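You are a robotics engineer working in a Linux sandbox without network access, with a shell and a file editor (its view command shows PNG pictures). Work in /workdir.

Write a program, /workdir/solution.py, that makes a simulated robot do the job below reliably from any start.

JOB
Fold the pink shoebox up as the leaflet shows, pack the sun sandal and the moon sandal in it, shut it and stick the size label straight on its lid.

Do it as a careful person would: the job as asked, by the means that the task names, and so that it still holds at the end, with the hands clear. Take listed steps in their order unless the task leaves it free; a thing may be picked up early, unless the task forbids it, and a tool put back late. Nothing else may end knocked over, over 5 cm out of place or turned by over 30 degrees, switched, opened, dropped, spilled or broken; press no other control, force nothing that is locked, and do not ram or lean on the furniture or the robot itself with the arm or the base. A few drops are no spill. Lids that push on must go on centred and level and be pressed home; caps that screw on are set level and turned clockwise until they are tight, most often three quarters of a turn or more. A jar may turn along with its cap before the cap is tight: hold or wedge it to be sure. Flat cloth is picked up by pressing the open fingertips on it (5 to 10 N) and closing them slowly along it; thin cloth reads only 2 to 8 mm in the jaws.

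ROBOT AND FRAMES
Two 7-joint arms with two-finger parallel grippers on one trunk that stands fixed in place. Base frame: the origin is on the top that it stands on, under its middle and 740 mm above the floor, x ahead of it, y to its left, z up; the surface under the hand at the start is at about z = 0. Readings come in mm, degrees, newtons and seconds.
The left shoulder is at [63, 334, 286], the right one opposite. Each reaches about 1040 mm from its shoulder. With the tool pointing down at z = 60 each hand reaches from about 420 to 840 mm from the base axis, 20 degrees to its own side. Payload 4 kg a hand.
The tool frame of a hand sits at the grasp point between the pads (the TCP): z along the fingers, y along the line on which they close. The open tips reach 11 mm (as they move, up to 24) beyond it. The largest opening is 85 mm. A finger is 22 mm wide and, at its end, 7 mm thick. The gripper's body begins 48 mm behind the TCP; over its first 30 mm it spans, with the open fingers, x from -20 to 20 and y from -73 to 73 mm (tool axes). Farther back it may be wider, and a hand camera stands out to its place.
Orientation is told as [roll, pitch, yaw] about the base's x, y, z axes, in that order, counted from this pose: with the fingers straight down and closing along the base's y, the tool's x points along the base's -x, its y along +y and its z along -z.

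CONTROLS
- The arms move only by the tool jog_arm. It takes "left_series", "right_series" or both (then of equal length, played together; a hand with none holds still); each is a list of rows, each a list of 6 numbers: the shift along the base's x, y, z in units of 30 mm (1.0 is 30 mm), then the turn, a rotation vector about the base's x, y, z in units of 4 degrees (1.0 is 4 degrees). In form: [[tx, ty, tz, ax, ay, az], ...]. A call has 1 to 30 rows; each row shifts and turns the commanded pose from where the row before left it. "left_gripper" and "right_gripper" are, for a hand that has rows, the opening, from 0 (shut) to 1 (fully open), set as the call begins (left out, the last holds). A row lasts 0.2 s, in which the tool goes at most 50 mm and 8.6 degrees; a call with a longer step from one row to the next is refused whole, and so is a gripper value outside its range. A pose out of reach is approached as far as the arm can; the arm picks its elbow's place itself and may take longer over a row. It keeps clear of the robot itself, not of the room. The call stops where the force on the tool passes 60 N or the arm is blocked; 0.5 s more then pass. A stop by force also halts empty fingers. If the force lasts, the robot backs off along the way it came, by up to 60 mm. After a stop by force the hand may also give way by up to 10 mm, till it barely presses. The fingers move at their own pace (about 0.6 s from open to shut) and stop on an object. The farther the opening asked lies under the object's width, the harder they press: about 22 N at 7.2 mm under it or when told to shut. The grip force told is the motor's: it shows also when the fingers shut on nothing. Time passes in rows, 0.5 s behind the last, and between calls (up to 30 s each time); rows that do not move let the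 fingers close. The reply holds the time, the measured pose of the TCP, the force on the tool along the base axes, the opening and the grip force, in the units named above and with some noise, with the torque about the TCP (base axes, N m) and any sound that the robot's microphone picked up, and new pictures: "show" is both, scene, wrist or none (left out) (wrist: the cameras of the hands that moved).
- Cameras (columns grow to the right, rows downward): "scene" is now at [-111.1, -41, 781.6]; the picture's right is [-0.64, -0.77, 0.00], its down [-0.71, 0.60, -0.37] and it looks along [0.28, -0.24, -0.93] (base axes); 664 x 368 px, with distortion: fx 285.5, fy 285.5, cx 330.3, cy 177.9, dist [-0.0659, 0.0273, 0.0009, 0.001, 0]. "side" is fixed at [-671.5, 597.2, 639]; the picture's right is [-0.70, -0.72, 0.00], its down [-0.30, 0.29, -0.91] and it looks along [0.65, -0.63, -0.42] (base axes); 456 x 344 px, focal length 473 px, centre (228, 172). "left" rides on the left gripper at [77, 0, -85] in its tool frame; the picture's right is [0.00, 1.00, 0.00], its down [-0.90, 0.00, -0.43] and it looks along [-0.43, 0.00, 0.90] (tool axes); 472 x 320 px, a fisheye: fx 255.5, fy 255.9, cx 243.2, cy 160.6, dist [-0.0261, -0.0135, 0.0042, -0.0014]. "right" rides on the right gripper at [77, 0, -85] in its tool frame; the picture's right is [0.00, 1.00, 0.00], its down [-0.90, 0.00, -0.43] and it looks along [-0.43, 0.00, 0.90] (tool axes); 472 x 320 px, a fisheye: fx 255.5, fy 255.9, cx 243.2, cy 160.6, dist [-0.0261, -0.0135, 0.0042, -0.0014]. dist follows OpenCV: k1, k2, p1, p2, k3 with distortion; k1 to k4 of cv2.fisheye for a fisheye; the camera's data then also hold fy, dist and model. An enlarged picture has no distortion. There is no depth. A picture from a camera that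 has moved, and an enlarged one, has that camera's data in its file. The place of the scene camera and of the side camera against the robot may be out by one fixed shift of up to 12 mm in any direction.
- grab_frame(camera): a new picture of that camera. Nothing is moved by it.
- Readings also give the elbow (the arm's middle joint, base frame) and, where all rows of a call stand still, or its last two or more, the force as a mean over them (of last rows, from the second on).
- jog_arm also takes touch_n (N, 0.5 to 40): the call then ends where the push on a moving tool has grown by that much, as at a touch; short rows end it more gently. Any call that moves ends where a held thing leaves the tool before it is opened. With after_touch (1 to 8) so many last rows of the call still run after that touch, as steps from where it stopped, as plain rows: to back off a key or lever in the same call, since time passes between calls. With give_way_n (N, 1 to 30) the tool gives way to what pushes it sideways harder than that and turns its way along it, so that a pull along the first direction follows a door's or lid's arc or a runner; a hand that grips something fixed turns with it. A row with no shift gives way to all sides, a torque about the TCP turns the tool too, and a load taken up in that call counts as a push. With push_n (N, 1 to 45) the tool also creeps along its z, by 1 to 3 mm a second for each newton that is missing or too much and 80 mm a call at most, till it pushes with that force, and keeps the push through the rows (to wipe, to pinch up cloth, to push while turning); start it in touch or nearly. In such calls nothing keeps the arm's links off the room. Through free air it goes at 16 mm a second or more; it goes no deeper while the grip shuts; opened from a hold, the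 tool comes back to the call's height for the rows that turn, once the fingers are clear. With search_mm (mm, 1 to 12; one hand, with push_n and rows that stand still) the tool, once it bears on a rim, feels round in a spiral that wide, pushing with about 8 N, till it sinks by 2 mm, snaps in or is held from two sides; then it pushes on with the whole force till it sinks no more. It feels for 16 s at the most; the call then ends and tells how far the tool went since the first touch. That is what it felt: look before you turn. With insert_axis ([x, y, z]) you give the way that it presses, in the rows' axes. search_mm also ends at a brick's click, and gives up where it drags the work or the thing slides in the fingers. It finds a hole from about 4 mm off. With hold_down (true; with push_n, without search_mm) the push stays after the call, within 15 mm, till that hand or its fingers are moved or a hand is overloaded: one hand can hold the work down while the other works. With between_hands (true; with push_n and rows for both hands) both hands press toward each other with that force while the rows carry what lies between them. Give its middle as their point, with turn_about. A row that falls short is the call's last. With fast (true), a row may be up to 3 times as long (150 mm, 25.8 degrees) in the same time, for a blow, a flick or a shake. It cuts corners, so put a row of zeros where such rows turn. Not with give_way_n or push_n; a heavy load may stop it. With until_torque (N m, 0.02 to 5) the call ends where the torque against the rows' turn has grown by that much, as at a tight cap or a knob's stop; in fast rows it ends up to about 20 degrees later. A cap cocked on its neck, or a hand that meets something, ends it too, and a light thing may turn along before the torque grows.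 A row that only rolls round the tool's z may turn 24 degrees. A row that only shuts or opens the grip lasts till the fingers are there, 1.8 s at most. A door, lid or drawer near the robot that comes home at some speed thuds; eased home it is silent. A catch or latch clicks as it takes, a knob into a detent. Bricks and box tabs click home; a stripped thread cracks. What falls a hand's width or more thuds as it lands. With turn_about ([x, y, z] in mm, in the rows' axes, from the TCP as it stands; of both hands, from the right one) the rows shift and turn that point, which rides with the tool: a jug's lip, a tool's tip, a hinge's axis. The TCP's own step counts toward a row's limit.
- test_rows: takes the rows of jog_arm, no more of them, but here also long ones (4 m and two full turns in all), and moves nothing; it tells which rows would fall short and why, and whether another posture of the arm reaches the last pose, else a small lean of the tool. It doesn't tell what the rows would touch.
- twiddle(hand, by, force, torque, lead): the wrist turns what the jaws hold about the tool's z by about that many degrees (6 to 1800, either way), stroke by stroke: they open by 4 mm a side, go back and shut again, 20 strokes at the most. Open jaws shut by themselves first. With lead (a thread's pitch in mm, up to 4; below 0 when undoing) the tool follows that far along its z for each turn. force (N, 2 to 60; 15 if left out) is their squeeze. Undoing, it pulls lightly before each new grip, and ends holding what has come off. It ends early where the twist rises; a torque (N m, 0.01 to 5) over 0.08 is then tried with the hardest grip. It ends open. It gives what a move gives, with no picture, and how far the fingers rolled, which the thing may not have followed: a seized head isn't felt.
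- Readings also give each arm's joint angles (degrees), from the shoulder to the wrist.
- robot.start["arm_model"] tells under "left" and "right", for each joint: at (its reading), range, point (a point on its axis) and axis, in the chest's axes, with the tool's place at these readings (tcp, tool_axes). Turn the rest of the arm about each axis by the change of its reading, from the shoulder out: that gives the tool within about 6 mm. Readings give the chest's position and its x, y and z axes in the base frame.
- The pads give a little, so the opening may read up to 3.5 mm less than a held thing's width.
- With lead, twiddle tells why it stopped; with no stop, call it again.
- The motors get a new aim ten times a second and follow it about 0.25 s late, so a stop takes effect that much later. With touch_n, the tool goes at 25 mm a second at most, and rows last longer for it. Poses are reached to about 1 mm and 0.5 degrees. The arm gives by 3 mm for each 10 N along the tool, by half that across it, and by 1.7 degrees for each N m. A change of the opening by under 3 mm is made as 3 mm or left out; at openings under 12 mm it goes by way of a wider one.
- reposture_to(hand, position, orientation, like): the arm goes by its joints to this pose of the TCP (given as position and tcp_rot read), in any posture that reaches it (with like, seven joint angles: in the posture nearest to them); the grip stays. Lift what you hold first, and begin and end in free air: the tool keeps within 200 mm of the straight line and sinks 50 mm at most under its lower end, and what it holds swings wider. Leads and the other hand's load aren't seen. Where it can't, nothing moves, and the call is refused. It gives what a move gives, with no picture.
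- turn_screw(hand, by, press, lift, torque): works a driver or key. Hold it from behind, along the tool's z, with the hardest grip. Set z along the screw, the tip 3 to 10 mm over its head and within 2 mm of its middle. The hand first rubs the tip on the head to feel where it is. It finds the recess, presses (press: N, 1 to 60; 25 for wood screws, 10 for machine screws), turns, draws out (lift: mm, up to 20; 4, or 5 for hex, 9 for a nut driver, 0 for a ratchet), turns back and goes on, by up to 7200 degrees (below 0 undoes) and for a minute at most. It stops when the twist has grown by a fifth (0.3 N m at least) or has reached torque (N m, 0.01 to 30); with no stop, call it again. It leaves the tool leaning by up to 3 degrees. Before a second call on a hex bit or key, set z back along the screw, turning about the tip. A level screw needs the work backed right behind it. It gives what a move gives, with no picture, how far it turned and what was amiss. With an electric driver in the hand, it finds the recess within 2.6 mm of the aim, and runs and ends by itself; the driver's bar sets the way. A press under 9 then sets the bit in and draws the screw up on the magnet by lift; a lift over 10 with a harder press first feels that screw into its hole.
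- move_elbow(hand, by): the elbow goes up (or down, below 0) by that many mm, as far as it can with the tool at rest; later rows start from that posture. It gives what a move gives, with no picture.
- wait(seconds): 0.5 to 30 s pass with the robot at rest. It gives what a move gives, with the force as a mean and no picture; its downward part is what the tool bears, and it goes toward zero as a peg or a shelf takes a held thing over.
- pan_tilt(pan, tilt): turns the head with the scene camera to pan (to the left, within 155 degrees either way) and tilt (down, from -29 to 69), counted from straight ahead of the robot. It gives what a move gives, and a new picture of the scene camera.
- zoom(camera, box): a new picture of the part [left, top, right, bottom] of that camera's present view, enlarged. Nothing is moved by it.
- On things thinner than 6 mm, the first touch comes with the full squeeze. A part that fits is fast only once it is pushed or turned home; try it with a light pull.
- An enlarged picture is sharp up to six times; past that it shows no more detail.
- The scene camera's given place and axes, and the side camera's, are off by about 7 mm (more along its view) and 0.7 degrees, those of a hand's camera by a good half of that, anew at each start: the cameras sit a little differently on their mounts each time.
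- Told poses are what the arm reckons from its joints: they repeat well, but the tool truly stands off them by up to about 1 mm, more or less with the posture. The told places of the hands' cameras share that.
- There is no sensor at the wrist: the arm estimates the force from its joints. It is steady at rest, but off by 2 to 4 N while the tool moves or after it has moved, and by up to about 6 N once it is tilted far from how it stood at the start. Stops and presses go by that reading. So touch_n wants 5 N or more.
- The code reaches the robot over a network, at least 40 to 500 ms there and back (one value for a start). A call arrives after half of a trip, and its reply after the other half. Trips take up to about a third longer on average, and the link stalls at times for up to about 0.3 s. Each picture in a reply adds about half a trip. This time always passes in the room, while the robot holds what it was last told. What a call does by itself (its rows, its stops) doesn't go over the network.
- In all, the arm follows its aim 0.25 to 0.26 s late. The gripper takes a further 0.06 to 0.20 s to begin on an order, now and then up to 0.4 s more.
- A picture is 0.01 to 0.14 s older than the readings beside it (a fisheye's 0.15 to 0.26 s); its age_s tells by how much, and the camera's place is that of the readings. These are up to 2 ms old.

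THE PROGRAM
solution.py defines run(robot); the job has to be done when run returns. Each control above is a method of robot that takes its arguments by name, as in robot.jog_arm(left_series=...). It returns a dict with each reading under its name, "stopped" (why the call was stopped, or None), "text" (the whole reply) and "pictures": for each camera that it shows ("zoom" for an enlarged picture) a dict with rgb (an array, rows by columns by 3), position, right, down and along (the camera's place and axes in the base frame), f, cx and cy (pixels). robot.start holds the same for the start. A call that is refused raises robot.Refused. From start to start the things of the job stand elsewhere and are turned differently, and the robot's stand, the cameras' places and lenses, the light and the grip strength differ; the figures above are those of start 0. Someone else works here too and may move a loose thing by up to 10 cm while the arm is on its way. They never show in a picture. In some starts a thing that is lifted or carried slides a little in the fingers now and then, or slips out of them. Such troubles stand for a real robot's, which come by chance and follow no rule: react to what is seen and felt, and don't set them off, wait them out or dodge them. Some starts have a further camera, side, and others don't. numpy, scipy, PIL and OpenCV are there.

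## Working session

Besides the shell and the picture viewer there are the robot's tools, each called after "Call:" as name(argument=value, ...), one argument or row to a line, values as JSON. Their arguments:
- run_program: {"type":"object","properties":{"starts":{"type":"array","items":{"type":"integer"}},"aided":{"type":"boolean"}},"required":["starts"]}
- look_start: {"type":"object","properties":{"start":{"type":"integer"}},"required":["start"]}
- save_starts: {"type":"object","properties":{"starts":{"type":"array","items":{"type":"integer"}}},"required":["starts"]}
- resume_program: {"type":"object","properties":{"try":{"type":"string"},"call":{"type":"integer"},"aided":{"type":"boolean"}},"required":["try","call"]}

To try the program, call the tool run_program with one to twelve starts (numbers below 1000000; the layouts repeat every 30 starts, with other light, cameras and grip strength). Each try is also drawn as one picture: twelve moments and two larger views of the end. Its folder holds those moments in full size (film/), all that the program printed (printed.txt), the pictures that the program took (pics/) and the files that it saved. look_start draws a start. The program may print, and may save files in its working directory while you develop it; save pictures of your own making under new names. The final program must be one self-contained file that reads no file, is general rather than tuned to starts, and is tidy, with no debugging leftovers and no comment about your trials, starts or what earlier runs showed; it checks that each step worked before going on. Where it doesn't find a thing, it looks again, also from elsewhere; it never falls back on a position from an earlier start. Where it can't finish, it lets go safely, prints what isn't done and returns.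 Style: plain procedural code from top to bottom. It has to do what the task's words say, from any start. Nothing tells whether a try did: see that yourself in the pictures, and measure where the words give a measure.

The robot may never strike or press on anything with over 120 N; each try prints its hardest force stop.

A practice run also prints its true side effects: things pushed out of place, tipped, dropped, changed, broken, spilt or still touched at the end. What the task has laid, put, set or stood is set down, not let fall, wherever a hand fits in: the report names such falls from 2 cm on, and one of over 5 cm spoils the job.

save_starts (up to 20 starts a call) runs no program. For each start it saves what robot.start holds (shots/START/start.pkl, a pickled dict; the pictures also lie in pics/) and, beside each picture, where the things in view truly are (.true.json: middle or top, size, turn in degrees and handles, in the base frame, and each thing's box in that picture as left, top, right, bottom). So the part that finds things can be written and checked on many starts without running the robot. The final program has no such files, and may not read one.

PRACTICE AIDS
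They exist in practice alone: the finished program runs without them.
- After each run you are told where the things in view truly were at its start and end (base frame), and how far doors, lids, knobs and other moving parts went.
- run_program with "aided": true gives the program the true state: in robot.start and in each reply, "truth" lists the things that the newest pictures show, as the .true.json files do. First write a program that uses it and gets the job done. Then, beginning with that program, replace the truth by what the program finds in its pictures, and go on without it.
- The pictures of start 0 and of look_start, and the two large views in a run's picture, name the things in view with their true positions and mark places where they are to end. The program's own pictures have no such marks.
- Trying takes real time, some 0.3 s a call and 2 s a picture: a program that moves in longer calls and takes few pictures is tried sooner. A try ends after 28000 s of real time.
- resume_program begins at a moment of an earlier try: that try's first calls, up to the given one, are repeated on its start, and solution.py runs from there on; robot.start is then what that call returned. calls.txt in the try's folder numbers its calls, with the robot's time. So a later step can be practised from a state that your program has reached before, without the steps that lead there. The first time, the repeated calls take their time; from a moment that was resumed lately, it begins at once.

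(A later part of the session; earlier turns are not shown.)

View /workdir/pics/a.png

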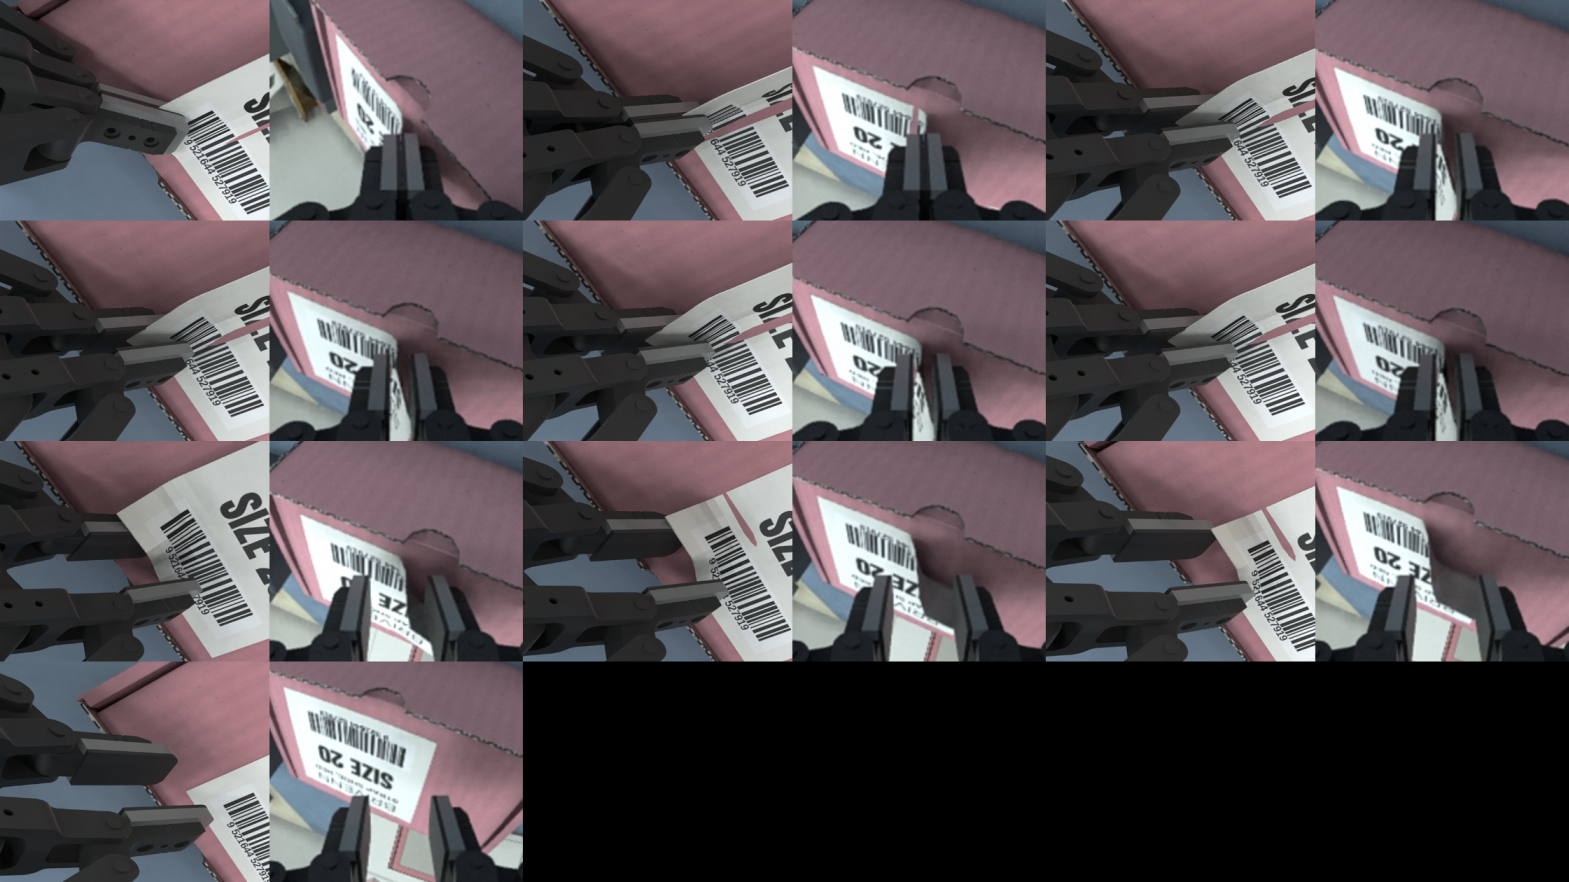

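```bash
cd /workdir && wc -l src/*.py dev/stub.py && cat mk.sh && cat src/f_label.py
```

```text
   192 src/a_geo.py
   410 src/b_arm.py
   201 src/c_fit.py
   178 src/c_look.py
   283 src/c_see.py
   411 src/d_fold.py
   246 src/d_place.py
   132 src/e_pack.py
   170 src/e_shift.py
   136 src/f_label.py
    98 src/g_main.py
   141 dev/stub.py
  2598 total
#!/bin/bash
# ./mk.sh 'TRUST=1; UNTIL=("wing1",)'   -> dev build
cd /workdir; for f in a_geo b_arm c_see c_fit c_look d_place d_fold e_shift e_pack f_label g_main; do [ -f src/$f.py ] && { cat src/$f.py; echo; echo; }; done > solution.py; cat dev/stub.py >> solution.py; echo "$1" >> solution.py; python3 -c "import ast;ast.parse(open('solution.py').read())"
# ---------------------------------------------------------------- the label

LABEL_HALF, LABEL_BEND, LID_TOP = 46.0, 15.3, 68.6
LABEL_SPOT = level_pose(18, 1, 0, LID_TOP)
LABEL_BALLS = np.array([(x, y, 0, 16) for x in (-34, 0, 34) for y in (-34, 0, 34)], float)


def bent_up(grip, angle):
    return compose(swung(-LABEL_BEND * Y, X, -angle), grip)


def peel_ways(side, spin, slant):
    """Ways to pinch a free corner of the label, curl it off its backing and lift it, in the label's frame."""
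    along = cos(slant) * Y - side * sin(slant) * X
    grip = tip_at(vec(side * (32 - 4 * sin(2 * slant)), -33 - 4 * abs(sin(2 * slant)), 0), tool_axes(along, spin * Z))
    ways = []
    for angle in (30, 20, 42, 54):
        pose = bent_up(grip, angle)
        under = shifted(pose, -Z * (3 + max(0, (31 * sin(angle) - 16) / cos(angle))))
        curled = compose(swung(side * LABEL_BEND * X, Y, -15 * side), pose)
        legs = [leg([backed(shifted(under, -30 * Y), 50), shifted(under, -30 * Y), under], 10, opening=32),
                leg([pose], 4), leg([pose], opening=0), leg([curled, shifted(curled, 12 * Z)], 3),
                leg([shifted(pose, (40 + 70 * sin(angle)) * Z)], 10)]
        ways.append(stroke([legs], abs(angle - 35) / 4 + abs(slant) / 4, grip=grip, side=side, slant=slant, tag=(side, spin, slant, angle)))
    return ways


def lay_ways(peel):
    """The edge that is far from the fingers is set on the lid first, then the label is let down about it.
    Until then it sags, most of all about the bend behind the pinched corner."""
    sideways = peel['slant'] > 50
    quarter = level_pose(0, 0, 90 * peel['side'] * sideways)
    spot, grip = compose(LABEL_SPOT, quarter), compose(inverse(quarter), peel['grip'])
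    ways, side = [], -peel['side'] if sideways else peel['side']
    for angle, droop in ((35, 15), (50, 11), (62, 7)):
        def at(slope, roll=0.0):
            held = compose(swung(side * LABEL_BEND * X, Y, side * roll), bent_up(grip, angle - slope))
            return compose(spot, compose(swung(LABEL_HALF * Y, X, -slope), held))

        sag, roll = (droop / 2, droop) if sideways else (droop, droop / 2)
        poses = [at(angle + sag, roll)] + [at(a) for a in np.linspace(angle, 0, 6)]
        away = shifted(poses[-1], spot[1] @ (0, -30, 12))
        acts = [[leg([shifted(poses[0], 45 * Z), shifted(poses[0], 8 * Z)], 8), leg(poses, 4)],
                [leg(poses[-1:], opening=20, rest=0.5), leg([away], 3), leg([backed(away, 60)], 10)]]
        sheet = shifted(compose(spot, swung(LABEL_HALF * Y, X, -angle - sag)), 45 * Z)
        ways.append(stroke(acts, peel['cost'] + (angle - 35) / 3, hands=(peel['hand'],), peel=peel,
                           sheet=compose(sheet, inverse(quarter)), tag=(peel['tag'], angle)))
    return ways


def peels_past(card):
    """The best options for peeling the label off, each with another hand or pinch."""
    peels = [peel for hand, *pinch in itertools.product(HANDS, (1, -1), (1, -1), (0, 20, -20, 45, 60, 75))
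             for peel in without(['size label'], options, hand, peel_ways(*pinch), WORLD['things']['size label'], card)[:1]]
    return sorted(peels, key=lambda peel: peel['cost'])[:14]


def label_job():
    peels = [WORLD['peel']] if WORLD['peel'] else peels_past(box_solids())
    ways = [w for peel in peels or peels_past([]) for w in lay_ways(peel)]
    return {**job_of(ways, None, {'labelled': 1}, PANELS), 'do': lay_label if WORLD['peel'] else peel_label, 'barred': not peels}


def peel_label(task, found):
    """Measure the label from above, see from the hand that it is still there, and peel it off."""
    planned = WORLD['things']['size label']
    seek('size label')
    start = WORLD['things']['size label']
    if strayed(planned, start, LABEL) > 15:
        return
    peel, _ = get_ready([pairing for _, lay, _ in found[:6]
                         for pairing in without(['size label'], pairings, [{**lay['peel'], 'hands': lay['hands']}], None, start)[:2]])
    hand = peel['hand']
    if glance('size label', hand) and strayed(WORLD['things']['size label'], start, LABEL) > 16:
        return
    note_thing('size label', start)
    if not run_legs(hand, peel['acts'][0], start):
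        draw_back(hand)
    WORLD['load'][hand] = np.c_[place(inverse(peel['grip']), LABEL_BALLS[:, :3]), LABEL_BALLS[:, 3]]
    WORLD['peel'] = peel


def label_holder(lay):
    """Bring the free hand over the laid label, if it can get there while the other keeps still. Returns its way."""
    hand, side, still = OTHER[lay['hand']], lay['peel']['side'], reading(lay['hand'], 'joint angles')
    holds = hold_ways([place(LABEL_SPOT, (-side * x, y, 0)) for x, y in ((25, 25), (0, 30), (30, 0))])
    busy = arm_balls(lay['hand'], np.linspace(still, lay['last'], 3), 20)
    for hold in [w for w in options(hand, holds, WORLD['box'], []) if gap_between(w['balls'], busy).min() > 20][:12:3]:
        now = reading(hand, 'joint angles')
        stops = route(hand, now, hold['joints'], still, 0)
        if stops is not None and all(reposture(hand, a, b) for a, b in zip([now] + stops, stops)):
            return hold
    return {'hand': hand}


def lay_label(task, found):
    """Hold the label over the lid, see with the other hand how it sits in the fingers, and lay it on."""
    watches = look_ways(place(LABEL_SPOT, (0, 20, 80)), 230)
    for watch in watches:
        watch['cost'] += 40 * watch['poses'][0][1][1] @ GAZE
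    lay = line_up(lay_ways(WORLD['peel']), watches)
    hand, sheet = lay['hand'], compose(WORLD['box'], lay['sheet'])
    seen = find_sheet(hand_picture(OTHER[hand]), sheet) or find_sheet(close_up(place(sheet, at_height(2 * LABEL, 0))), sheet)
    feeder = WORLD['things']['size label']
    left_behind = not seen and find_label(look_over(feeder[0], 230) or [close_up(place(feeder, at_height(3 * LABEL, 0)))],
                                          patch(feeder[0] * (1, 1, 0), 170, 2))
    if not left_behind:
        slip = compose(inverse(seen), sheet) if seen and strayed(seen, sheet, LABEL) > 20 else ORIGIN
        ways = lay_ways({**WORLD['peel'], 'grip': compose(slip, WORLD['peel']['grip'])})
        lay = get_ready(pairings(ways, None, WORLD['box'], []))[0]
    WORLD['load'][hand], WORLD['peel'] = NOTHING, None
    if left_behind:
        set_opening(hand, 32)
        note_thing('size label', left_behind)
        return
    run_legs(hand, lay['acts'][0], WORLD['box'])
    play({**lay, 'acts': lay['acts'][1:]}, label_holder(lay))
    look_at_box({'lid': 90, 'tuck': 90})
    spot = compose(WORLD['box'], LABEL_SPOT)
    pictures = look_over(spot[0], 230) + [close_up(place(spot, at_height(2 * LABEL, 0)))]
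    label = next(filter(None, (find_sheet(picture, spot) for picture in pictures)), None)
    if not label:
        raise RuntimeError('the label is not on the lid')
    WORLD['folds']['labelled'], WORLD['label spot'] = 1, compose(inverse(WORLD['box']), label)


def rub_job():
    """Dab the label down all over, from the edge that was laid first to the corner that was held."""
    ways = []
    for spin, tilt in itertools.product(range(0, 360, 45), (0, 15, -15, 30, -30)):
        dabs = [standing_on(place(WORLD['label spot'], (x, y, 0)), turn(Z, spin) @ turn(Y, tilt) @ DOWN)
                for y in (30, 0, -28) for x in (-30, 0, 30)]
        legs = [leg([backed(dabs[0], 80), shifted(dabs[0], 12 * Z)], opening=0)]
        legs += [leg([shifted(dab, vec(0, 8, 14)), dab], 12, then=partial(press_once, force=8)) for dab in dabs]
        ways.append(stroke([legs + [leg([backed(dabs[-1], 80)])]], abs(tilt) / 2, tag=(spin, tilt)))
    return job_of(ways, None, {'rubbed': 1}, LID)
```

```bash
cd /workdir && cat src/g_main.py && cat /tmp/x.py && cat dev/stub.py
```

```text
# ---------------------------------------------------------------- the job

def tasks_left():
    """What has still to be done by how far the box has come, in order. A task is a job's maker and its arguments."""
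    folds = WORLD['folds']
    ears_in = {wall: max(folds[wall + ' ear', side] for side in (1, -1)) > 30 for wall in ('front', 'back')}
    if folds['front'] < 84 and not ears_in['front']:
        yield front_wall_job,
    if folds['back'] < 52 and not ears_in['back']:
        yield tuck_lift_job if folds['tuck'] < 58 and folds['back'] < 10 else back_wall_job,
    for side, wall in itertools.product((1, -1), ('front', 'back')):
        if folds['outer', side] < 25 and folds[wall + ' ear', side] < 62:
            yield ear_job, wall, side
    for side in (1, -1):
        if folds['outer', side] < 80:
            yield side_crease_job if folds['outer', side] < 25 else side_roll_job, side
    if not folds['sun sandal']:
        yield pack_job, 'sun sandal'
    if not folds['moon sandal']:
        yield (pack_job, 'moon sandal') if folds['nudged'] else (nudge_job,)
    for side in (1, -1):
        if folds['wing', side] < 80 and folds['lid'] < 0:
            yield wing_job, side
    if folds['lid'] < 86:
        yield raise_lid_job if folds['lid'] < 0 else tuck_in_job if folds['lid'] < 58 else press_lid_job,
    if not folds['rubbed']:
        yield rub_job if folds['labelled'] else label_job,


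def next_task():
    return next(tasks_left(), None)


def coming_jobs():
    """The jobs that are left, each as it will be if those before it go well."""
    folds, jobs = dict(WORLD['folds']), []
    while next_task():
        job = job_for(next_task())
        jobs.append({**job, 'ways': roomy(job['ways'], job['card']), 'holds': roomy(job['holds'] or [], job['swept'])})
        WORLD['folds'].update(job['after'])
    WORLD['folds'] = folds
    return jobs[:1] + [job for job in jobs[1:] if job['ways']]


def work():
    """Do one task after another; what is next follows each time from how the box is seen to be."""
    tries, troubles = {}, 0
    while task := next_task():
        tries[task] = tries.get(task, 0) + 1
        if tries[task] > 8:
            raise RuntimeError('a step does not come off, however often it is tried')
        try:
            WORLD['leeway'] = min(5 + 2 * troubles, 10)
            if troubles:
                look_round()
            jobs = coming_jobs()
            jobs[0]['do'](jobs[0]['task'], jobs[0]['ways'] and settle_box(jobs[0]['task'], jobs))
            troubles = 0
        except (RuntimeError, WORLD['robot'].Refused) as trouble:
            print(f'Trying again: {trouble}.')
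            WORLD['aim'], troubles = {hand: tool_pose(hand) for hand in HANDS}, troubles + 1


def clear_hands():
    """Set down what is still held and take both hands well away from the work."""
    for hand in HANDS:
        WORLD['aim'][hand] = pose = tool_pose(hand)
        if len(WORLD['load'][hand]):
            move(hand, [(pose[0] * (1, 1, 0), pose[1])], 5, touch_n=8)
            WORLD['load'][hand] = NOTHING
            set_opening(hand, 60)
            move(hand, [pose], 15)
    for pair in itertools.product(*(rests(hand)[1:4] for hand in HANDS)):
        legs = itinerary({rest['hand']: rest['joints'] for rest in pair})
        if legs is not None and all(reposture(*part) for part in legs):
            return


def begin(robot):
    WORLD.update(robot=robot, load=dict.fromkeys(HANDS, NOTHING), solids={}, things={}, plan={}, tints={}, poster=[],
                 folds=dict.fromkeys([*PANELS, *SANDALS, 'nudged', 'labelled', 'rubbed'], 0.0), clicks=0, fuss=0,
                 peel=None, leeway=5,
                 mounts={camera: np.zeros(6) for camera in ('scene',) + HANDS}, random=np.random.default_rng(0))
    WORLD['label spot'] = LABEL_SPOT
    note(robot.start)
    WORLD['aim'] = {hand: tool_pose(hand) for hand in HANDS}


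def run(robot):
    begin(robot)
    try:
        survey()
        work()
    except (RuntimeError, robot.Refused) as trouble:
        steps = (' '.join([maker.__name__[:-4].replace('_', ' '), *map(str, details)]) for maker, *details in tasks_left())
        print(f'Stopped: {trouble}. Not done: {", ".join(steps)}.')
    if 'table' in WORLD:
        clear_hands()
def label_holder(lay):
    hand=lay['hand']; tiles=[]
    def snap(t):
        p=hand_picture(OTHER[hand]); c=project(p,tool_pose(hand)[0]+15*tool_pose(hand)[1][:,2]).astype(int)
        z=note(WORLD['robot'].zoom(camera=OTHER[hand],box=[int(max(0,c[0]-55)),int(max(0,c[1]-45)),int(c[0]+55),int(c[1]+45)]))['pictures']['zoom']['rgb']
        Image.fromarray(cv2.resize(z,(385,315))).save(f'x{len(tiles):02d}.png'); Image.fromarray(hand_picture(hand)['rgb'][60:260,130:360]).save(f'y{len(tiles):02d}.png'); tiles.append(1)
        e=compose(inverse(WORLD['box']),true_box()); log('   x',t,st(hand),ints([*e[0][:2],yaw_of(e)]),T['lid']['now'],place(inverse(WORLD['box']),T['size label']['centre']),T['size label']['foot_top_z'])
    snap('laid')
    peel=lay['peel']; quarter=level_pose(0,0,90*peel['side']*(peel['slant']>50))
    spot,grip=compose(WORLD['box'],compose(LABEL_SPOT,quarter)),compose(inverse(quarter),peel['grip'])
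    A=66; last=compose(spot,bent_up(grip,A)); move(hand,[compose(spot,bent_up(grip,a)) for a in (45,55,A)],4); snap('steep')
    tip=place(last,Z*tip_reach(0)); along=spot[1]@vec(0,cos(A),-sin(A)); up=spot[1]@vec(0,sin(A),cos(A)); s=np.sign(last[1][:,1]@up)
    move(hand,[last],5,8); snap('open')
    for d in (3,6,8):
        move(hand,[shifted(last,d*along)],5); snap(d)
    move(hand,[shifted(last,4*along)],5,26); snap('wide')
    for d in (10,20,40):
        move(hand,[shifted(last,spot[1]@vec(0,-.8,.6)*d)],5); snap(d)
    raise KeyboardInterrupt
_pair=pairings
def pairings(ways,helps=None,*a):
    if ways and 'sheet' in ways[0] and helps is None:
        w=look_ways(place(LABEL_SPOT,(0,0,20)),230); r=_pair(ways,w,*a)
        if r: return r
    return _pair(ways,helps,*a)


# ---- dev helpers
import time, pickle, traceback, glob, os
from PIL import Image
np.set_printoptions(precision=1, suppress=True, linewidth=200)
T = {}; T0 = time.time(); D = {'calls': 0, 'looks': 0, 'task': 'survey', 'seen': set(), 'count': {}, 'raw': []}
def log(*a):
    with open('log.txt', 'a') as f: f.write(' '.join(str(x) for x in a)+'\n')
def print(*a): log('PRINT', *a)
class Counting:
    def __init__(s, r): s.r = r; s.Refused = r.Refused; s.start = r.start
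    def __getattr__(s, k):
        def f(**kw):
            try: out = getattr(s.r, k)(**kw)
            except s.Refused as e: log('   REFUSED', k, str(e)[:200]); raise
            D['calls'] += 1
            if time.time()-D.get('since', T0) > PATIENCE: raise KeyboardInterrupt('task takes too long')
            return out
        return f
_note = note
def note(reply):
    for t in reply.get('truth') or []:
        T[t['name'].replace('pink shoebox ', '')] = t; D['seen'].add(t['name'].replace('pink shoebox ', ''))
    if reply.get('stopped'): log('   STOP', f"#{D['calls']}", reply['stopped'][:110])
    for l in reply.get('text', '').split('\n'):
        if l.startswith('heard'): log('     ', l[:80])
    return _note(reply)
TN = {'front': 'front wall', 'back': 'back wall', 'lid': 'lid', 'tuck': 'tuck flap'}
for s_, n_ in ((1, 'right'), (-1, 'left')):
    TN.update({('front ear', s_): n_+' front ear', ('back ear', s_): n_+' back ear', ('outer', s_): n_+' outer wall', ('rim', s_): n_+' wall top', ('inner', s_): n_+' inner wall', ('wing', s_): n_+' lid wing'})
def short(n): return n if isinstance(n, str) else ''.join(w[0] for w in n[0].split())+'+-'[n[1] < 0]
def true_box():
    b = T['pink shoebox']; yaw = b['yaw']
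    ys = [yaw+wrap(heading(np.array(T[TN[n]]['axis'])*PANELS[n][2][0])-yaw) for n in ('front', 'back', 'lid', 'tuck') if TN[n] in D['seen']]
    return level_pose(b['centre'][0], b['centre'][1], np.clip(np.mean(ys), yaw-0.5, yaw+0.5) if ys else yaw)
def true_folds(): return {k: T[n]['now'] for k, n in TN.items() if n in D['seen']}
def ints(v): return str(np.round(v).astype(int).tolist()).replace(' ', '')
LAST = {}
def changes(folds):
    now = {short(k): round(v) for k, v in folds.items()}
    out = ' '.join(f'{k}={v}' for k, v in now.items() if abs(LAST.get(k, 0)-v) > 2); LAST.update({k: v for k, v in now.items() if abs(LAST.get(k, 0)-v) > 2})
    return out
def st(h):
    return f"{h[0]} e{ints((tool_pose(h)[0]-WORLD['aim'][h][0])@WORLD['box'][1])} F{ints(reading(h, 'contact_force')@WORLD['box'][1])} o{reading(h, 'opening')}"
def peek(label='', cams=()): log(label)
_developed = developed
def developed(picture, camera):
    p = _developed(picture, camera)
    p['raw'] = {**picture, 'kind': 'x '+camera, 'reading': {k: v for k, v in WORLD['reading'].items() if k not in ('pictures', 'text', 'truth', 'arm_model')}, 'load': dict(WORLD['load'])}
    return p
def record(kind, pictures, **more):
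    D['looks'] += 1
    keep = {k: WORLD.get(k) for k in ('box', 'folds', 'things', 'mounts', 'tints', 'poster', 'table', 'solids')}
    pickle.dump({'kind': kind, 'task': D['task'], 'pictures': [p['raw'] for p in pictures], 'W': keep, 'T': T, 'seen': D['seen'], 'call': D['calls'],
                 'true': (true_box(), true_folds()) if 'pink shoebox' in T else None, **more}, open(f"look{D['looks']:03d}.pkl", 'wb'))
def compare(what):
    if 'pink shoebox' not in T:
        log(f"   {what}{D['looks']}", ints(box_spot()), changes({k: WORLD['folds'][k] for k in PANELS})); return
    box, folds = true_box(), true_folds(); e = compose(inverse(box), WORLD['box'])
    bad = {k: WORLD['folds'][k]-v for k, v in folds.items() if abs(WORLD['folds'][k]-v) > 4}
    log(f"   {what}{D['looks']}", ints([*box[0][:2], yaw_of(box)]), f"tilt{T['pink shoebox']['tilt']}"*(T['pink shoebox']['tilt'] > 1), changes(folds), '| err', vec(*e[0][:2], yaw_of(e)), ' '.join(f'{short(k)}{v:+.0f}' for k, v in bad.items()))
    if TRUST == 0 or (TRUST == 1 and (np.linalg.norm(e[0]) > 5 or max(map(abs, [0, *bad.values()])) > 15)):
        WORLD['box'] = box; WORLD['folds'].update(folds)
        if TRUST: log('   !! took truth')
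_fit_box, _fit_blank = globals().get('fit_box'), globals().get('fit_blank')
def fit_box(pictures, *a):
    record('box', pictures, args=a); r = True
    if _fit_box: r = _fit_box(pictures, *a)
    compare('look' if r else f"REJECT{WORLD['misfit']:.2f}_"); D['seen'] = set()
    return r
def fit_blank(pictures):
    record('blank', pictures)
    if _fit_blank: _fit_blank(pictures)
    compare('blank'); D['seen'] = set()
_find = find
def find(name, pictures, grid):
    pose = _find(name, pictures, grid)
    if grid is not GRID: record('find', pictures, name=name, grid=grid[len(grid)//2, len(grid)//2])
    t = T.get(name if name != 'shoebox' else 'pink shoebox')
    log(f"   find{D['looks']}"*(grid is not GRID) or '   guess', name, pose and ints([*pose[0][:2], yaw_of(pose)]), t and ('true', ints([*t['centre'], t['yaw']+90*(name in SANDALS), t['tilt']])), t and 'box' in WORLD and name in SANDALS and ('inbox', ints(place(inverse(WORLD['box']), t['centre']))))
    return pose
_find_sheet = find_sheet
def find_sheet(pictures, frame):
    record('sheet', [pictures], frame=frame); pose = _find_sheet(pictures, frame); t = T.get('size label')
    log(f"   sheet{D['looks']}", pose and (place(inverse(frame), pose[0]), round(yaw_of(compose(inverse(frame), pose)), 1)), t and ('true', place(inverse(frame), t['centre']), t['yaw'], t['tilt'], round(yaw_of(frame))))
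    return pose if TRUST else frame
_get_ready = get_ready
def get_ready(found):
    w, h = _get_ready(found)
    if 'tag' in w: log('  ready', len(found), [(x['hand'][0], round(x['cost']), round(x.get('room', 0)), x.get('tag')) for x in (w, h)])
    return w, h
def nm(t): return t[0].__name__[:-4]+''.join(str(a)[:2] for a in t[1:])
_settle = settle_box
def settle_box(task, jobs):
    D['since'] = time.time(); D['task'] = nm(task); k = D['count'][nm(task)] = D['count'].get(nm(task), 0)+1
    pickle.dump({'W': {**WORLD, 'robot': 0, 'plan': {(t[0].__name__, *t[1:]): v for t, v in WORLD['plan'].items()}}, 'T': T, 'D': D}, open(f"at{D['calls']}.pkl", 'wb'))
    log(f"== {nm(task)} #{D['calls']} t{WORLD['reading']['t']:.0f} real{time.time()-T0:.0f} cpu{time.process_time():.0f}")
    if k > MOST or nm(task) in UNTIL: raise KeyboardInterrupt('dev stop')
    return _settle(task, jobs)
def wrapf(name, show):
    g = globals()[name]
    def f(*a):
        r = g(*a); log('  ', name, show(r, *a)); return r
    globals()[name] = f
wrapf('plan_spots', lambda r, *a: ints([p for i, p in enumerate(r[0]) if i == 0 or (p != r[0][i-1]).any()]))
wrapf('drag_box', lambda r, g: (r, ints(g)))
wrapf('push_box', lambda r, g: (r, ints(g)))
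wrapf('slide_box', lambda r, p: (r, ints(p)))
_move = move
def move(hand, poses, *a, **k):
    if D['task'] in VERBOSE and 'split' in VERBOSE and D.get('playing') and len(poses) > 1:
        for p in poses:
            r = move(hand, [p], *a, **k)
            if r: return r
        return r
    r = _move(hand, poses, *a, **k)
    if D['task'] in VERBOSE and D.get('playing'):
        e = compose(inverse(WORLD['box']), true_box())
        log('     v', st(hand), ' '.join(f"{short(k)}={T[TN[k]]['now']:.0f}" for k in VERBOSE[D['task']]), ints([*e[0][:2], yaw_of(e)]))
    if r == 'it fell short': log('   fell short', hand, ints(tool_pose(hand)[0]-poses[-1][0]), ints(reading(hand, 'joint angles')))
    return r
wrapf('label_holder', lambda r, h: r.get('tag'))
wrapf('draw_back', lambda r, h: h)
_play = play
def play(*a):
    D['playing'] = 1; _play(*a); D['playing'] = 0
_run = run
def run(robot):
    robot = Counting(robot)
    try:
        if robot.start.get('t', 1) > 0:
            files = [f for r in RESUME for f in glob.glob(f'/workdir/runs/{r}.pkl')]
            c = min((pickle.load(open(f, 'rb')) for f in files), key=lambda c: abs(c['W']['reading']['t']-robot.start.get('t', 0)))
            WORLD.update({'leeway':5,**c['W']}, robot=robot, plan={(globals()[t[0]], *t[1:]): v for t, v in c['W']['plan'].items()}); T.update(c['T']); D.update(c['D'], count={}); patch_world()
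            work(); clear_hands()
        else: _run(robot)
        log('DONE', f"t{WORLD['reading']['t']:.0f} real{time.time()-T0:.0f} cpu{time.process_time():.0f}")
    except (Exception, KeyboardInterrupt): log(traceback.format_exc()[-600:])
def patch_world(): pass
TRUST, MOST, UNTIL, RESUME, VERBOSE, PATIENCE = 0, 3, (), (), {}, 900
```

```bash
cd /workdir && cat src/a_geo.py src/c_look.py
```

```text
"""Fold the pink shoebox, pack the two sandals, shut the lid and stick the size label on it.

Lengths are in mm and angles in degrees. A pose is a pair (position, axes as columns).
The box's own frame has u along the front wall, v toward the lid's hinge and z up.
"""
import itertools
from functools import partial

import cv2
import numpy as np
from scipy import ndimage, sparse
from scipy.spatial import KDTree
from scipy.spatial.transform import Rotation

# Everything that is known so far: the robot, its last readings and what has been seen.
WORLD = {}

X, Y, Z = np.eye(3)
HANDS = ('left', 'right')
OTHER = {'left': 'right', 'right': 'left'}


# ---------------------------------------------------------------- geometry

def vec(*values):
    return np.array(values, float)


def unit(v):
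    return np.asarray(v, float) / np.linalg.norm(v)


def sin(angle):
    return np.sin(np.radians(angle))


def cos(angle):
    return np.cos(np.radians(angle))


def wrap(angle):
    return (angle + 180) % 360 - 180


def heading(v):
    return float(np.degrees(np.arctan2(v[1], v[0])))


def yaw_of(pose):
    return heading(pose[1][:, 0])


def turn(axis, angle):
    return cv2.Rodrigues(unit(axis) * np.radians(angle))[0]


def angle_between(a, b):
    return float(np.degrees(np.arccos(np.clip((np.sum(a * b) - 1) / 2, -1, 1))))


def level_pose(x, y, yaw, z=0.0):
    return vec(x, y, z), turn(Z, yaw)


def compose(a, b):
    return a[0] + a[1] @ b[0], a[1] @ b[1]


def inverse(a):
    return -a[1].T @ a[0], a[1].T


def place(pose, points):
    return pose[0] + np.asarray(points, float) @ pose[1].T


def shifted(pose, by):
    return pose[0] + by, pose[1]


def backed(pose, by):
    """The tool pose drawn back along the fingers."""
    return pose[0] - by * pose[1][:, 2], pose[1]


def swung(point, axis, angle):
    """The motion that turns things about an axis through a point."""
    axes = turn(axis, angle)
    return point - axes @ point, axes


def blend(a, b, share):
    twist = Rotation.from_matrix(b[1] @ a[1].T).as_rotvec()
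    return a[0] + share * (b[0] - a[0]), Rotation.from_rotvec(share * twist).as_matrix() @ a[1]


def strayed(a, b, outline):
    """How far the corners of an outline in one pose are, at the most, from where they are in another."""
    return np.linalg.norm(place(a, at_height(outline, 0)) - place(b, at_height(outline, 0)), axis=1).max()


def rectangle(x0, x1, y0, y1):
    return np.array([(x0, y0), (x1, y0), (x1, y1), (x0, y1)], float)


def at_height(outline, z):
    return np.c_[outline, np.full(len(outline), z)]


def outward_normals(outline):
    edges = np.roll(outline, -1, 0) - outline
    normals = np.c_[edges[:, 1], -edges[:, 0]] / np.linalg.norm(edges, axis=1)[:, None]
    return normals * np.sign(np.sum(normals * (outline - outline.mean(0)), 1))[:, None]


def prism(pose, outline, low, high):
    """A solid: a convex outline in the pose's x-y plane, drawn out along its z."""
    outline = np.asarray(outline, float)
    normals = outward_normals(outline)
    planes = np.vstack([at_height(normals, 0), Z]) @ pose[1].T
    offsets = np.r_[np.sum(normals * outline, 1), (low + high) / 2] + planes @ pose[0]
    return {'pose': pose, 'outline': outline, 'half': float(high - low) / 2,
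            'planes': np.float32(planes), 'offsets': np.float32(offsets[:, None])}


def distance_to(solid, points):
    beyond = solid['planes'] @ np.asarray(points, np.float32).reshape(-1, 3).T - solid['offsets']
    side, cap = beyond[:-1].max(0), np.abs(beyond[-1]) - solid['half']
    outside = np.sqrt(np.maximum(side, 0) ** 2 + np.maximum(cap, 0) ** 2)
    return (outside + np.minimum(np.maximum(side, cap), 0)).reshape(points.shape[:-1])


ORIGIN = level_pose(0, 0, 0)


# ---------------------------------------------------------------- the blank

CARD = 1.6
WALL_V, WALL_TOP, SIDE_U, EAR_U, WING_U = 60.0, 128.0, 88.2, 86.0, 80.0
ROLL_U, INNER_U, INNER_END, TUCK_V, TUCK_END = 156.3, 161.0, 227.5, 245.7, 309.0


def blank_panels():
    """Each panel's parent, a point on its crease, the crease's axis and its outline when flat."""
    panels = {
        'base': (None, (0, 0), X, rectangle(-SIDE_U, SIDE_U, -WALL_V, WALL_V)),
        'front': ('base', (0, -WALL_V), -X, rectangle(-EAR_U, EAR_U, -127.6, -WALL_V)),
        'back': ('base', (0, WALL_V), X, rectangle(-EAR_U, EAR_U, WALL_V, WALL_TOP)),
        'lid': ('back', (0, WALL_TOP), X, rectangle(-WING_U, WING_U, WALL_TOP, TUCK_V)),
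        'tuck': ('lid', (0, TUCK_V), X,
                 [(-76, TUCK_V), (76, TUCK_V), (76, 289), (70, 303), (56, TUCK_END),
                  (-56, TUCK_END), (-70, 303), (-76, 289)]),
    }
    ear = np.array([(EAR_U, 62), (137.5, 62), (141.5, 66), (141.5, 111), (117.5, 125), (EAR_U, 126.5)])
    wing = np.array([(WING_U, 131.5), (88, 132.5), (98, 136.5), (110, 143.5), (124, 158),
                     (139.6, 180.5), (139.6, 221), (WING_U, 242)])
    inner = np.array([(INNER_U, -58), (INNER_END, -55), (INNER_END, 55), (INNER_U, 58)])
    for side in (1, -1):
        axis = -side * Y
        panels['front ear', side] = ('front', (side * EAR_U, 0), axis, ear * (side, -1))
        panels['back ear', side] = ('back', (side * EAR_U, 0), axis, ear * (side, 1))
        panels['outer', side] = ('base', (side * SIDE_U, 0), axis,
                                 rectangle(SIDE_U, ROLL_U, -61, 61) * (side, 1))
        panels['rim', side] = (('outer', side), (side * ROLL_U, 0), axis,
                               rectangle(ROLL_U, INNER_U, -58, 58) * (side, 1))
        panels['inner', side] = (('rim', side), (side * INNER_U, 0), axis, inner * (side, 1))
        panels['wing', side] = ('lid', (side * WING_U, 0), axis, wing * (side, 1))
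    return {name: (parent, vec(*point, CARD / 2), axis, np.array(outline, float))
            for name, (parent, point, axis, outline) in panels.items()}


PANELS = blank_panels()


def panel_poses(folds, pose=ORIGIN):
    """For each panel, the motion from where it lies in the flat blank to where it is."""
    poses = {'base': pose}
    for name, (parent, point, axis, _) in PANELS.items():
        if parent:
            poses[name] = compose(poses[parent], swung(point, axis, folds[name]))
    return poses


def box_solids(changes=None, but=()):
    """The panels that stand off the table, as they are or with some folds changed."""
    if 'box' not in WORLD:
        return []
    poses = panel_poses({**WORLD['folds'], **(changes or {})}, WORLD['box'])
    return [prism(poses[name], PANELS[name][3], 0, CARD) for name in PANELS
            if name not in but and place(poses[name], at_height(PANELS[name][3], 0))[:, 2].max() > 6]


# ---------------------------------------------------------------- looking

EYE, GAZE, NECK = vec(77, 0, -85), vec(-0.2, 0, 0.98), vec(-155, 0, 830)
NOTHING = np.zeros((0, 4))


def hand_picture(hand):
    return developed(note(WORLD['robot'].grab_frame(camera=hand))['pictures'][hand], hand)


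def head_picture(pan, tilt):
    reply = note(WORLD['robot'].pan_tilt(pan=float(np.clip(pan, -110, 110)), tilt=float(min(tilt, 69))))
    WORLD['head view'] = developed(reply['pictures']['scene'], 'scene')
    return WORLD['head view']


def close_up(points):
    """An enlarged picture of some points from the head, which turns to them if it has to."""
    view, off = WORLD['head view'], points.mean(0) - NECK
    size = np.array(view['rgb'].shape[1::-1])
    if np.any(np.abs(project(view, points) - size / 2) > size / 2 - 10):
        view = head_picture(heading(off), heading((np.hypot(*off[:2]), -off[2])))
    pixels = np.clip(project(view, points), 12, size - 12)
    box = np.r_[pixels.min(0) - 12, pixels.max(0) + 12].astype(int)
    return developed(note(WORLD['robot'].zoom(camera='scene', box=box.tolist()))['pictures']['zoom'], 'scene')


def look_ways(target, distance, hands=HANDS, used=()):
    """Ways to point a hand's camera down at a target, if possible turned otherwise than in some used pictures."""
    ways = []
    for spin, tilt, lean in itertools.product(range(0, 360, 30), (0, 20, -20), (0, 25, -25)):
        axes = turn(Z, spin) @ turn(Y, tilt) @ turn(X, lean) @ DOWN
        alike = sum(max(0, 0.5 + axes[:, 1] @ picture['pose'][1][:, 0]) for picture in used)
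        ways.append(way([(target - axes @ (EYE + distance * GAZE), axes)], 85, (abs(tilt) + abs(lean)) / 4 + 60 * alike, hands, False))
    return ways


def look_over(target, distance, hands=HANDS, used=()):
    """A list with a picture of a target from a hand above it; it is empty if no hand gets there."""
    for share in (1, 1.3, 0.75):
        try:
            hand = get_ready(pairings(look_ways(target, share * distance, hands, used)))[0]['hand']
        except RuntimeError:
            continue
        picture = hand_picture(hand)
        mark_bare(chart([picture], ('table',))[0] > 0.9)
        return [picture]
    return []


def note_thing(name, pose):
    WORLD['things'][name] = pose
    WORLD['solids'].pop(name, None)
    if name == 'size label':
        WORLD['solids'][name] = prism(pose, rectangle(-60, 60, -46, 96), -FEEDER_TOP, 0)
    elif not packed(name):
        WORLD['solids'][name] = prism(pose, SANDAL, 0, 28)
    if name in WORLD['solids']:
        mark_bare(grown(covered([WORLD['solids'][name]['outline']], pose), 25 if name in SANDALS else 55))


def find(name, pictures, grid):
    """The pose of a thing that the pictures show on a grid, or None."""
    if name in SANDALS:
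        middle = grid[len(grid) // 2, len(grid) // 2]
        last = WORLD['things'][name][0] if name in WORLD['things'] else np.inf
        whole = [pose for pose, yellow in find_sandals(pictures, grid)
                 if ((yellow > 0.012) == (name == 'sun sandal') or np.linalg.norm(pose[0] - last) < 15)
                 and np.abs(place(pose, at_height(SANDAL, 0)) - middle).max() < middle[0] - grid[0, 0, 0] - 8]
        return min(whole, key=lambda pose: np.linalg.norm(pose[0] - middle), default=None)
    return find_label(pictures, grid) if name == 'size label' else find_blank(pictures)


def glance(name, hand):
    """Whether a hand's camera, from where it is, finds a thing near its last place."""
    pose = find(name, [hand_picture(hand)], patch(WORLD['things'][name][0] * (1, 1, 0), 170, 2))
    if pose and name in SANDALS and pose[1][:, 0] @ WORLD['things'][name][1][:, 0] < 0:
        pose = compose(pose, level_pose(0, 0, 180))
    if pose:
        note_thing(name, pose)
    return bool(pose)


def least_known(pictures, tried):
    """The middle of the largest part of the table within reach that no hand's camera has seen, and its area."""
    reach = np.min([np.linalg.norm(GRID - SHOULDER[hand], axis=-1) for hand in HANDS], 0) < 900
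    unknown = reach & (distance_to(WORLD['table'], GRID) < 0) & ~WORLD['bare']
    close = [picture for picture in pictures if picture['camera'] in HANDS]
    if close:
        unknown &= chart(close, ('clear',))[0] < 0.5
    areas = cv2.blur(np.float32(unknown), (50, 50)) * 250 ** 2
    for point in tried:
        areas[np.linalg.norm(GRID - point, axis=-1) < 200] = -1
    return GRID.reshape(-1, 3)[np.argmax(areas)], areas.max()


def search(name, pictures):
    """Find a thing in these pictures, or in more that are added to them, and take a close look at it."""
    tried = []
    for _ in range(10):
        guess = find(name, pictures, GRID)
        if guess and all(np.linalg.norm(guess[0] - point) > 40 for point in tried):
            tried.append(guess[0])
            close = look_over(place(guess, 90 * Y), 340) if name == 'shoebox' else look_over(guess[0], 230)
            pictures += close
            pose = close and find(name, close, patch(guess[0] * (1, 1, 0), 170, 2))
            if pose:
                return pose
        else:
            tried.append(least_known(pictures, tried)[0])
            pictures += look_over(tried[-1], 380)
    raise RuntimeError(f'the {name} is not to be found')


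def seek(name):
    """Find a thing again, from above its last place or anywhere."""
    last = WORLD['things'][name][0]
    pictures = look_over(last, 230)
    pose = pictures and find(name, pictures, patch(last * (1, 1, 0), 170, 2))
    if not pose or np.linalg.norm(pose[0] - last) > 40:
        pose = search(name, pictures + [head_picture(pan, 62) for pan in (-90, 0, 90)])
    note_thing(name, pose)


def survey():
    """Map the room, find the things of the job and set the hands' cameras true on the flat blank."""
    pictures = [head_picture(pan, 62) for pan in (0, -55, -110, 55, 110)]
    pictures += [hand_picture(hand) for hand in HANDS]
    map_room(pictures)
    WORLD['box'] = search('shoebox', pictures)
    views = pictures[-1:]
    for hand in 2 * HANDS:
        used = [view for view in views if view['camera'] == hand]
        if len(used) < 2:
            views += look_over(place(WORLD['box'], 90 * Y), 340, (hand,), used)
    pictures += views[1:]
    fit_blank(views)
    for name in ('size label',) + SANDALS:
        note_thing(name, search(name, pictures))
    pictures += [head_picture(pan, 69) for pan in (90, 0, -90)]
    tried = []
    for _ in range(4):
        map_room(pictures)
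        mark_bare(grown(covered([panel[3] for panel in PANELS.values()], WORLD['box']), 25))
        for name, pose in WORLD['things'].items():
            note_thing(name, pose)
        point, area = least_known(pictures, tried)
        if area < 12000 or len(tried) == 3:
            break
        tried.append(point)
        pictures += look_over(point, 380)


def look_at_box(expected=None, doubt=4.0):
    """Fit the box to new pictures, starting from what is expected of it. Returns how far off that it stands,
    or infinity if the hands had to leave their places for a better look."""
    before, earlier = WORLD['box'], dict(WORLD['folds'])
    WORLD['folds'].update(expected or {})
    points = place(before, box_points([{}]))
    pictures = [hand_picture(hand) for hand in HANDS] + [close_up(points)]
    if fit_box(pictures, earlier, doubt):
        return strayed(WORLD['box'], before, PANELS['base'][3])
    pictures = []
    for hands in (HANDS, HANDS, HANDS):
        pictures += look_over(points.mean(0), 380, hands, pictures)
        if len(pictures) > 1 and fit_box(pictures, earlier, 70):
            return np.inf
    WORLD['folds'] = earlier
    raise RuntimeError('the box cannot be made out')


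def look_round():
    """See afresh where the box and the loose things are, and how much of the table round them is bare."""
    taken = WORLD['peel'] or WORLD['folds']['labelled']
    for name in [name for name in SANDALS if not packed(name)] + ['size label'] * (not taken):
        look_over(place(WORLD['things'][name], (*WORLD['random'].normal((0, -80), 80), 0)), 340)
        seek(name)
    look_at_box(doubt=30)
```

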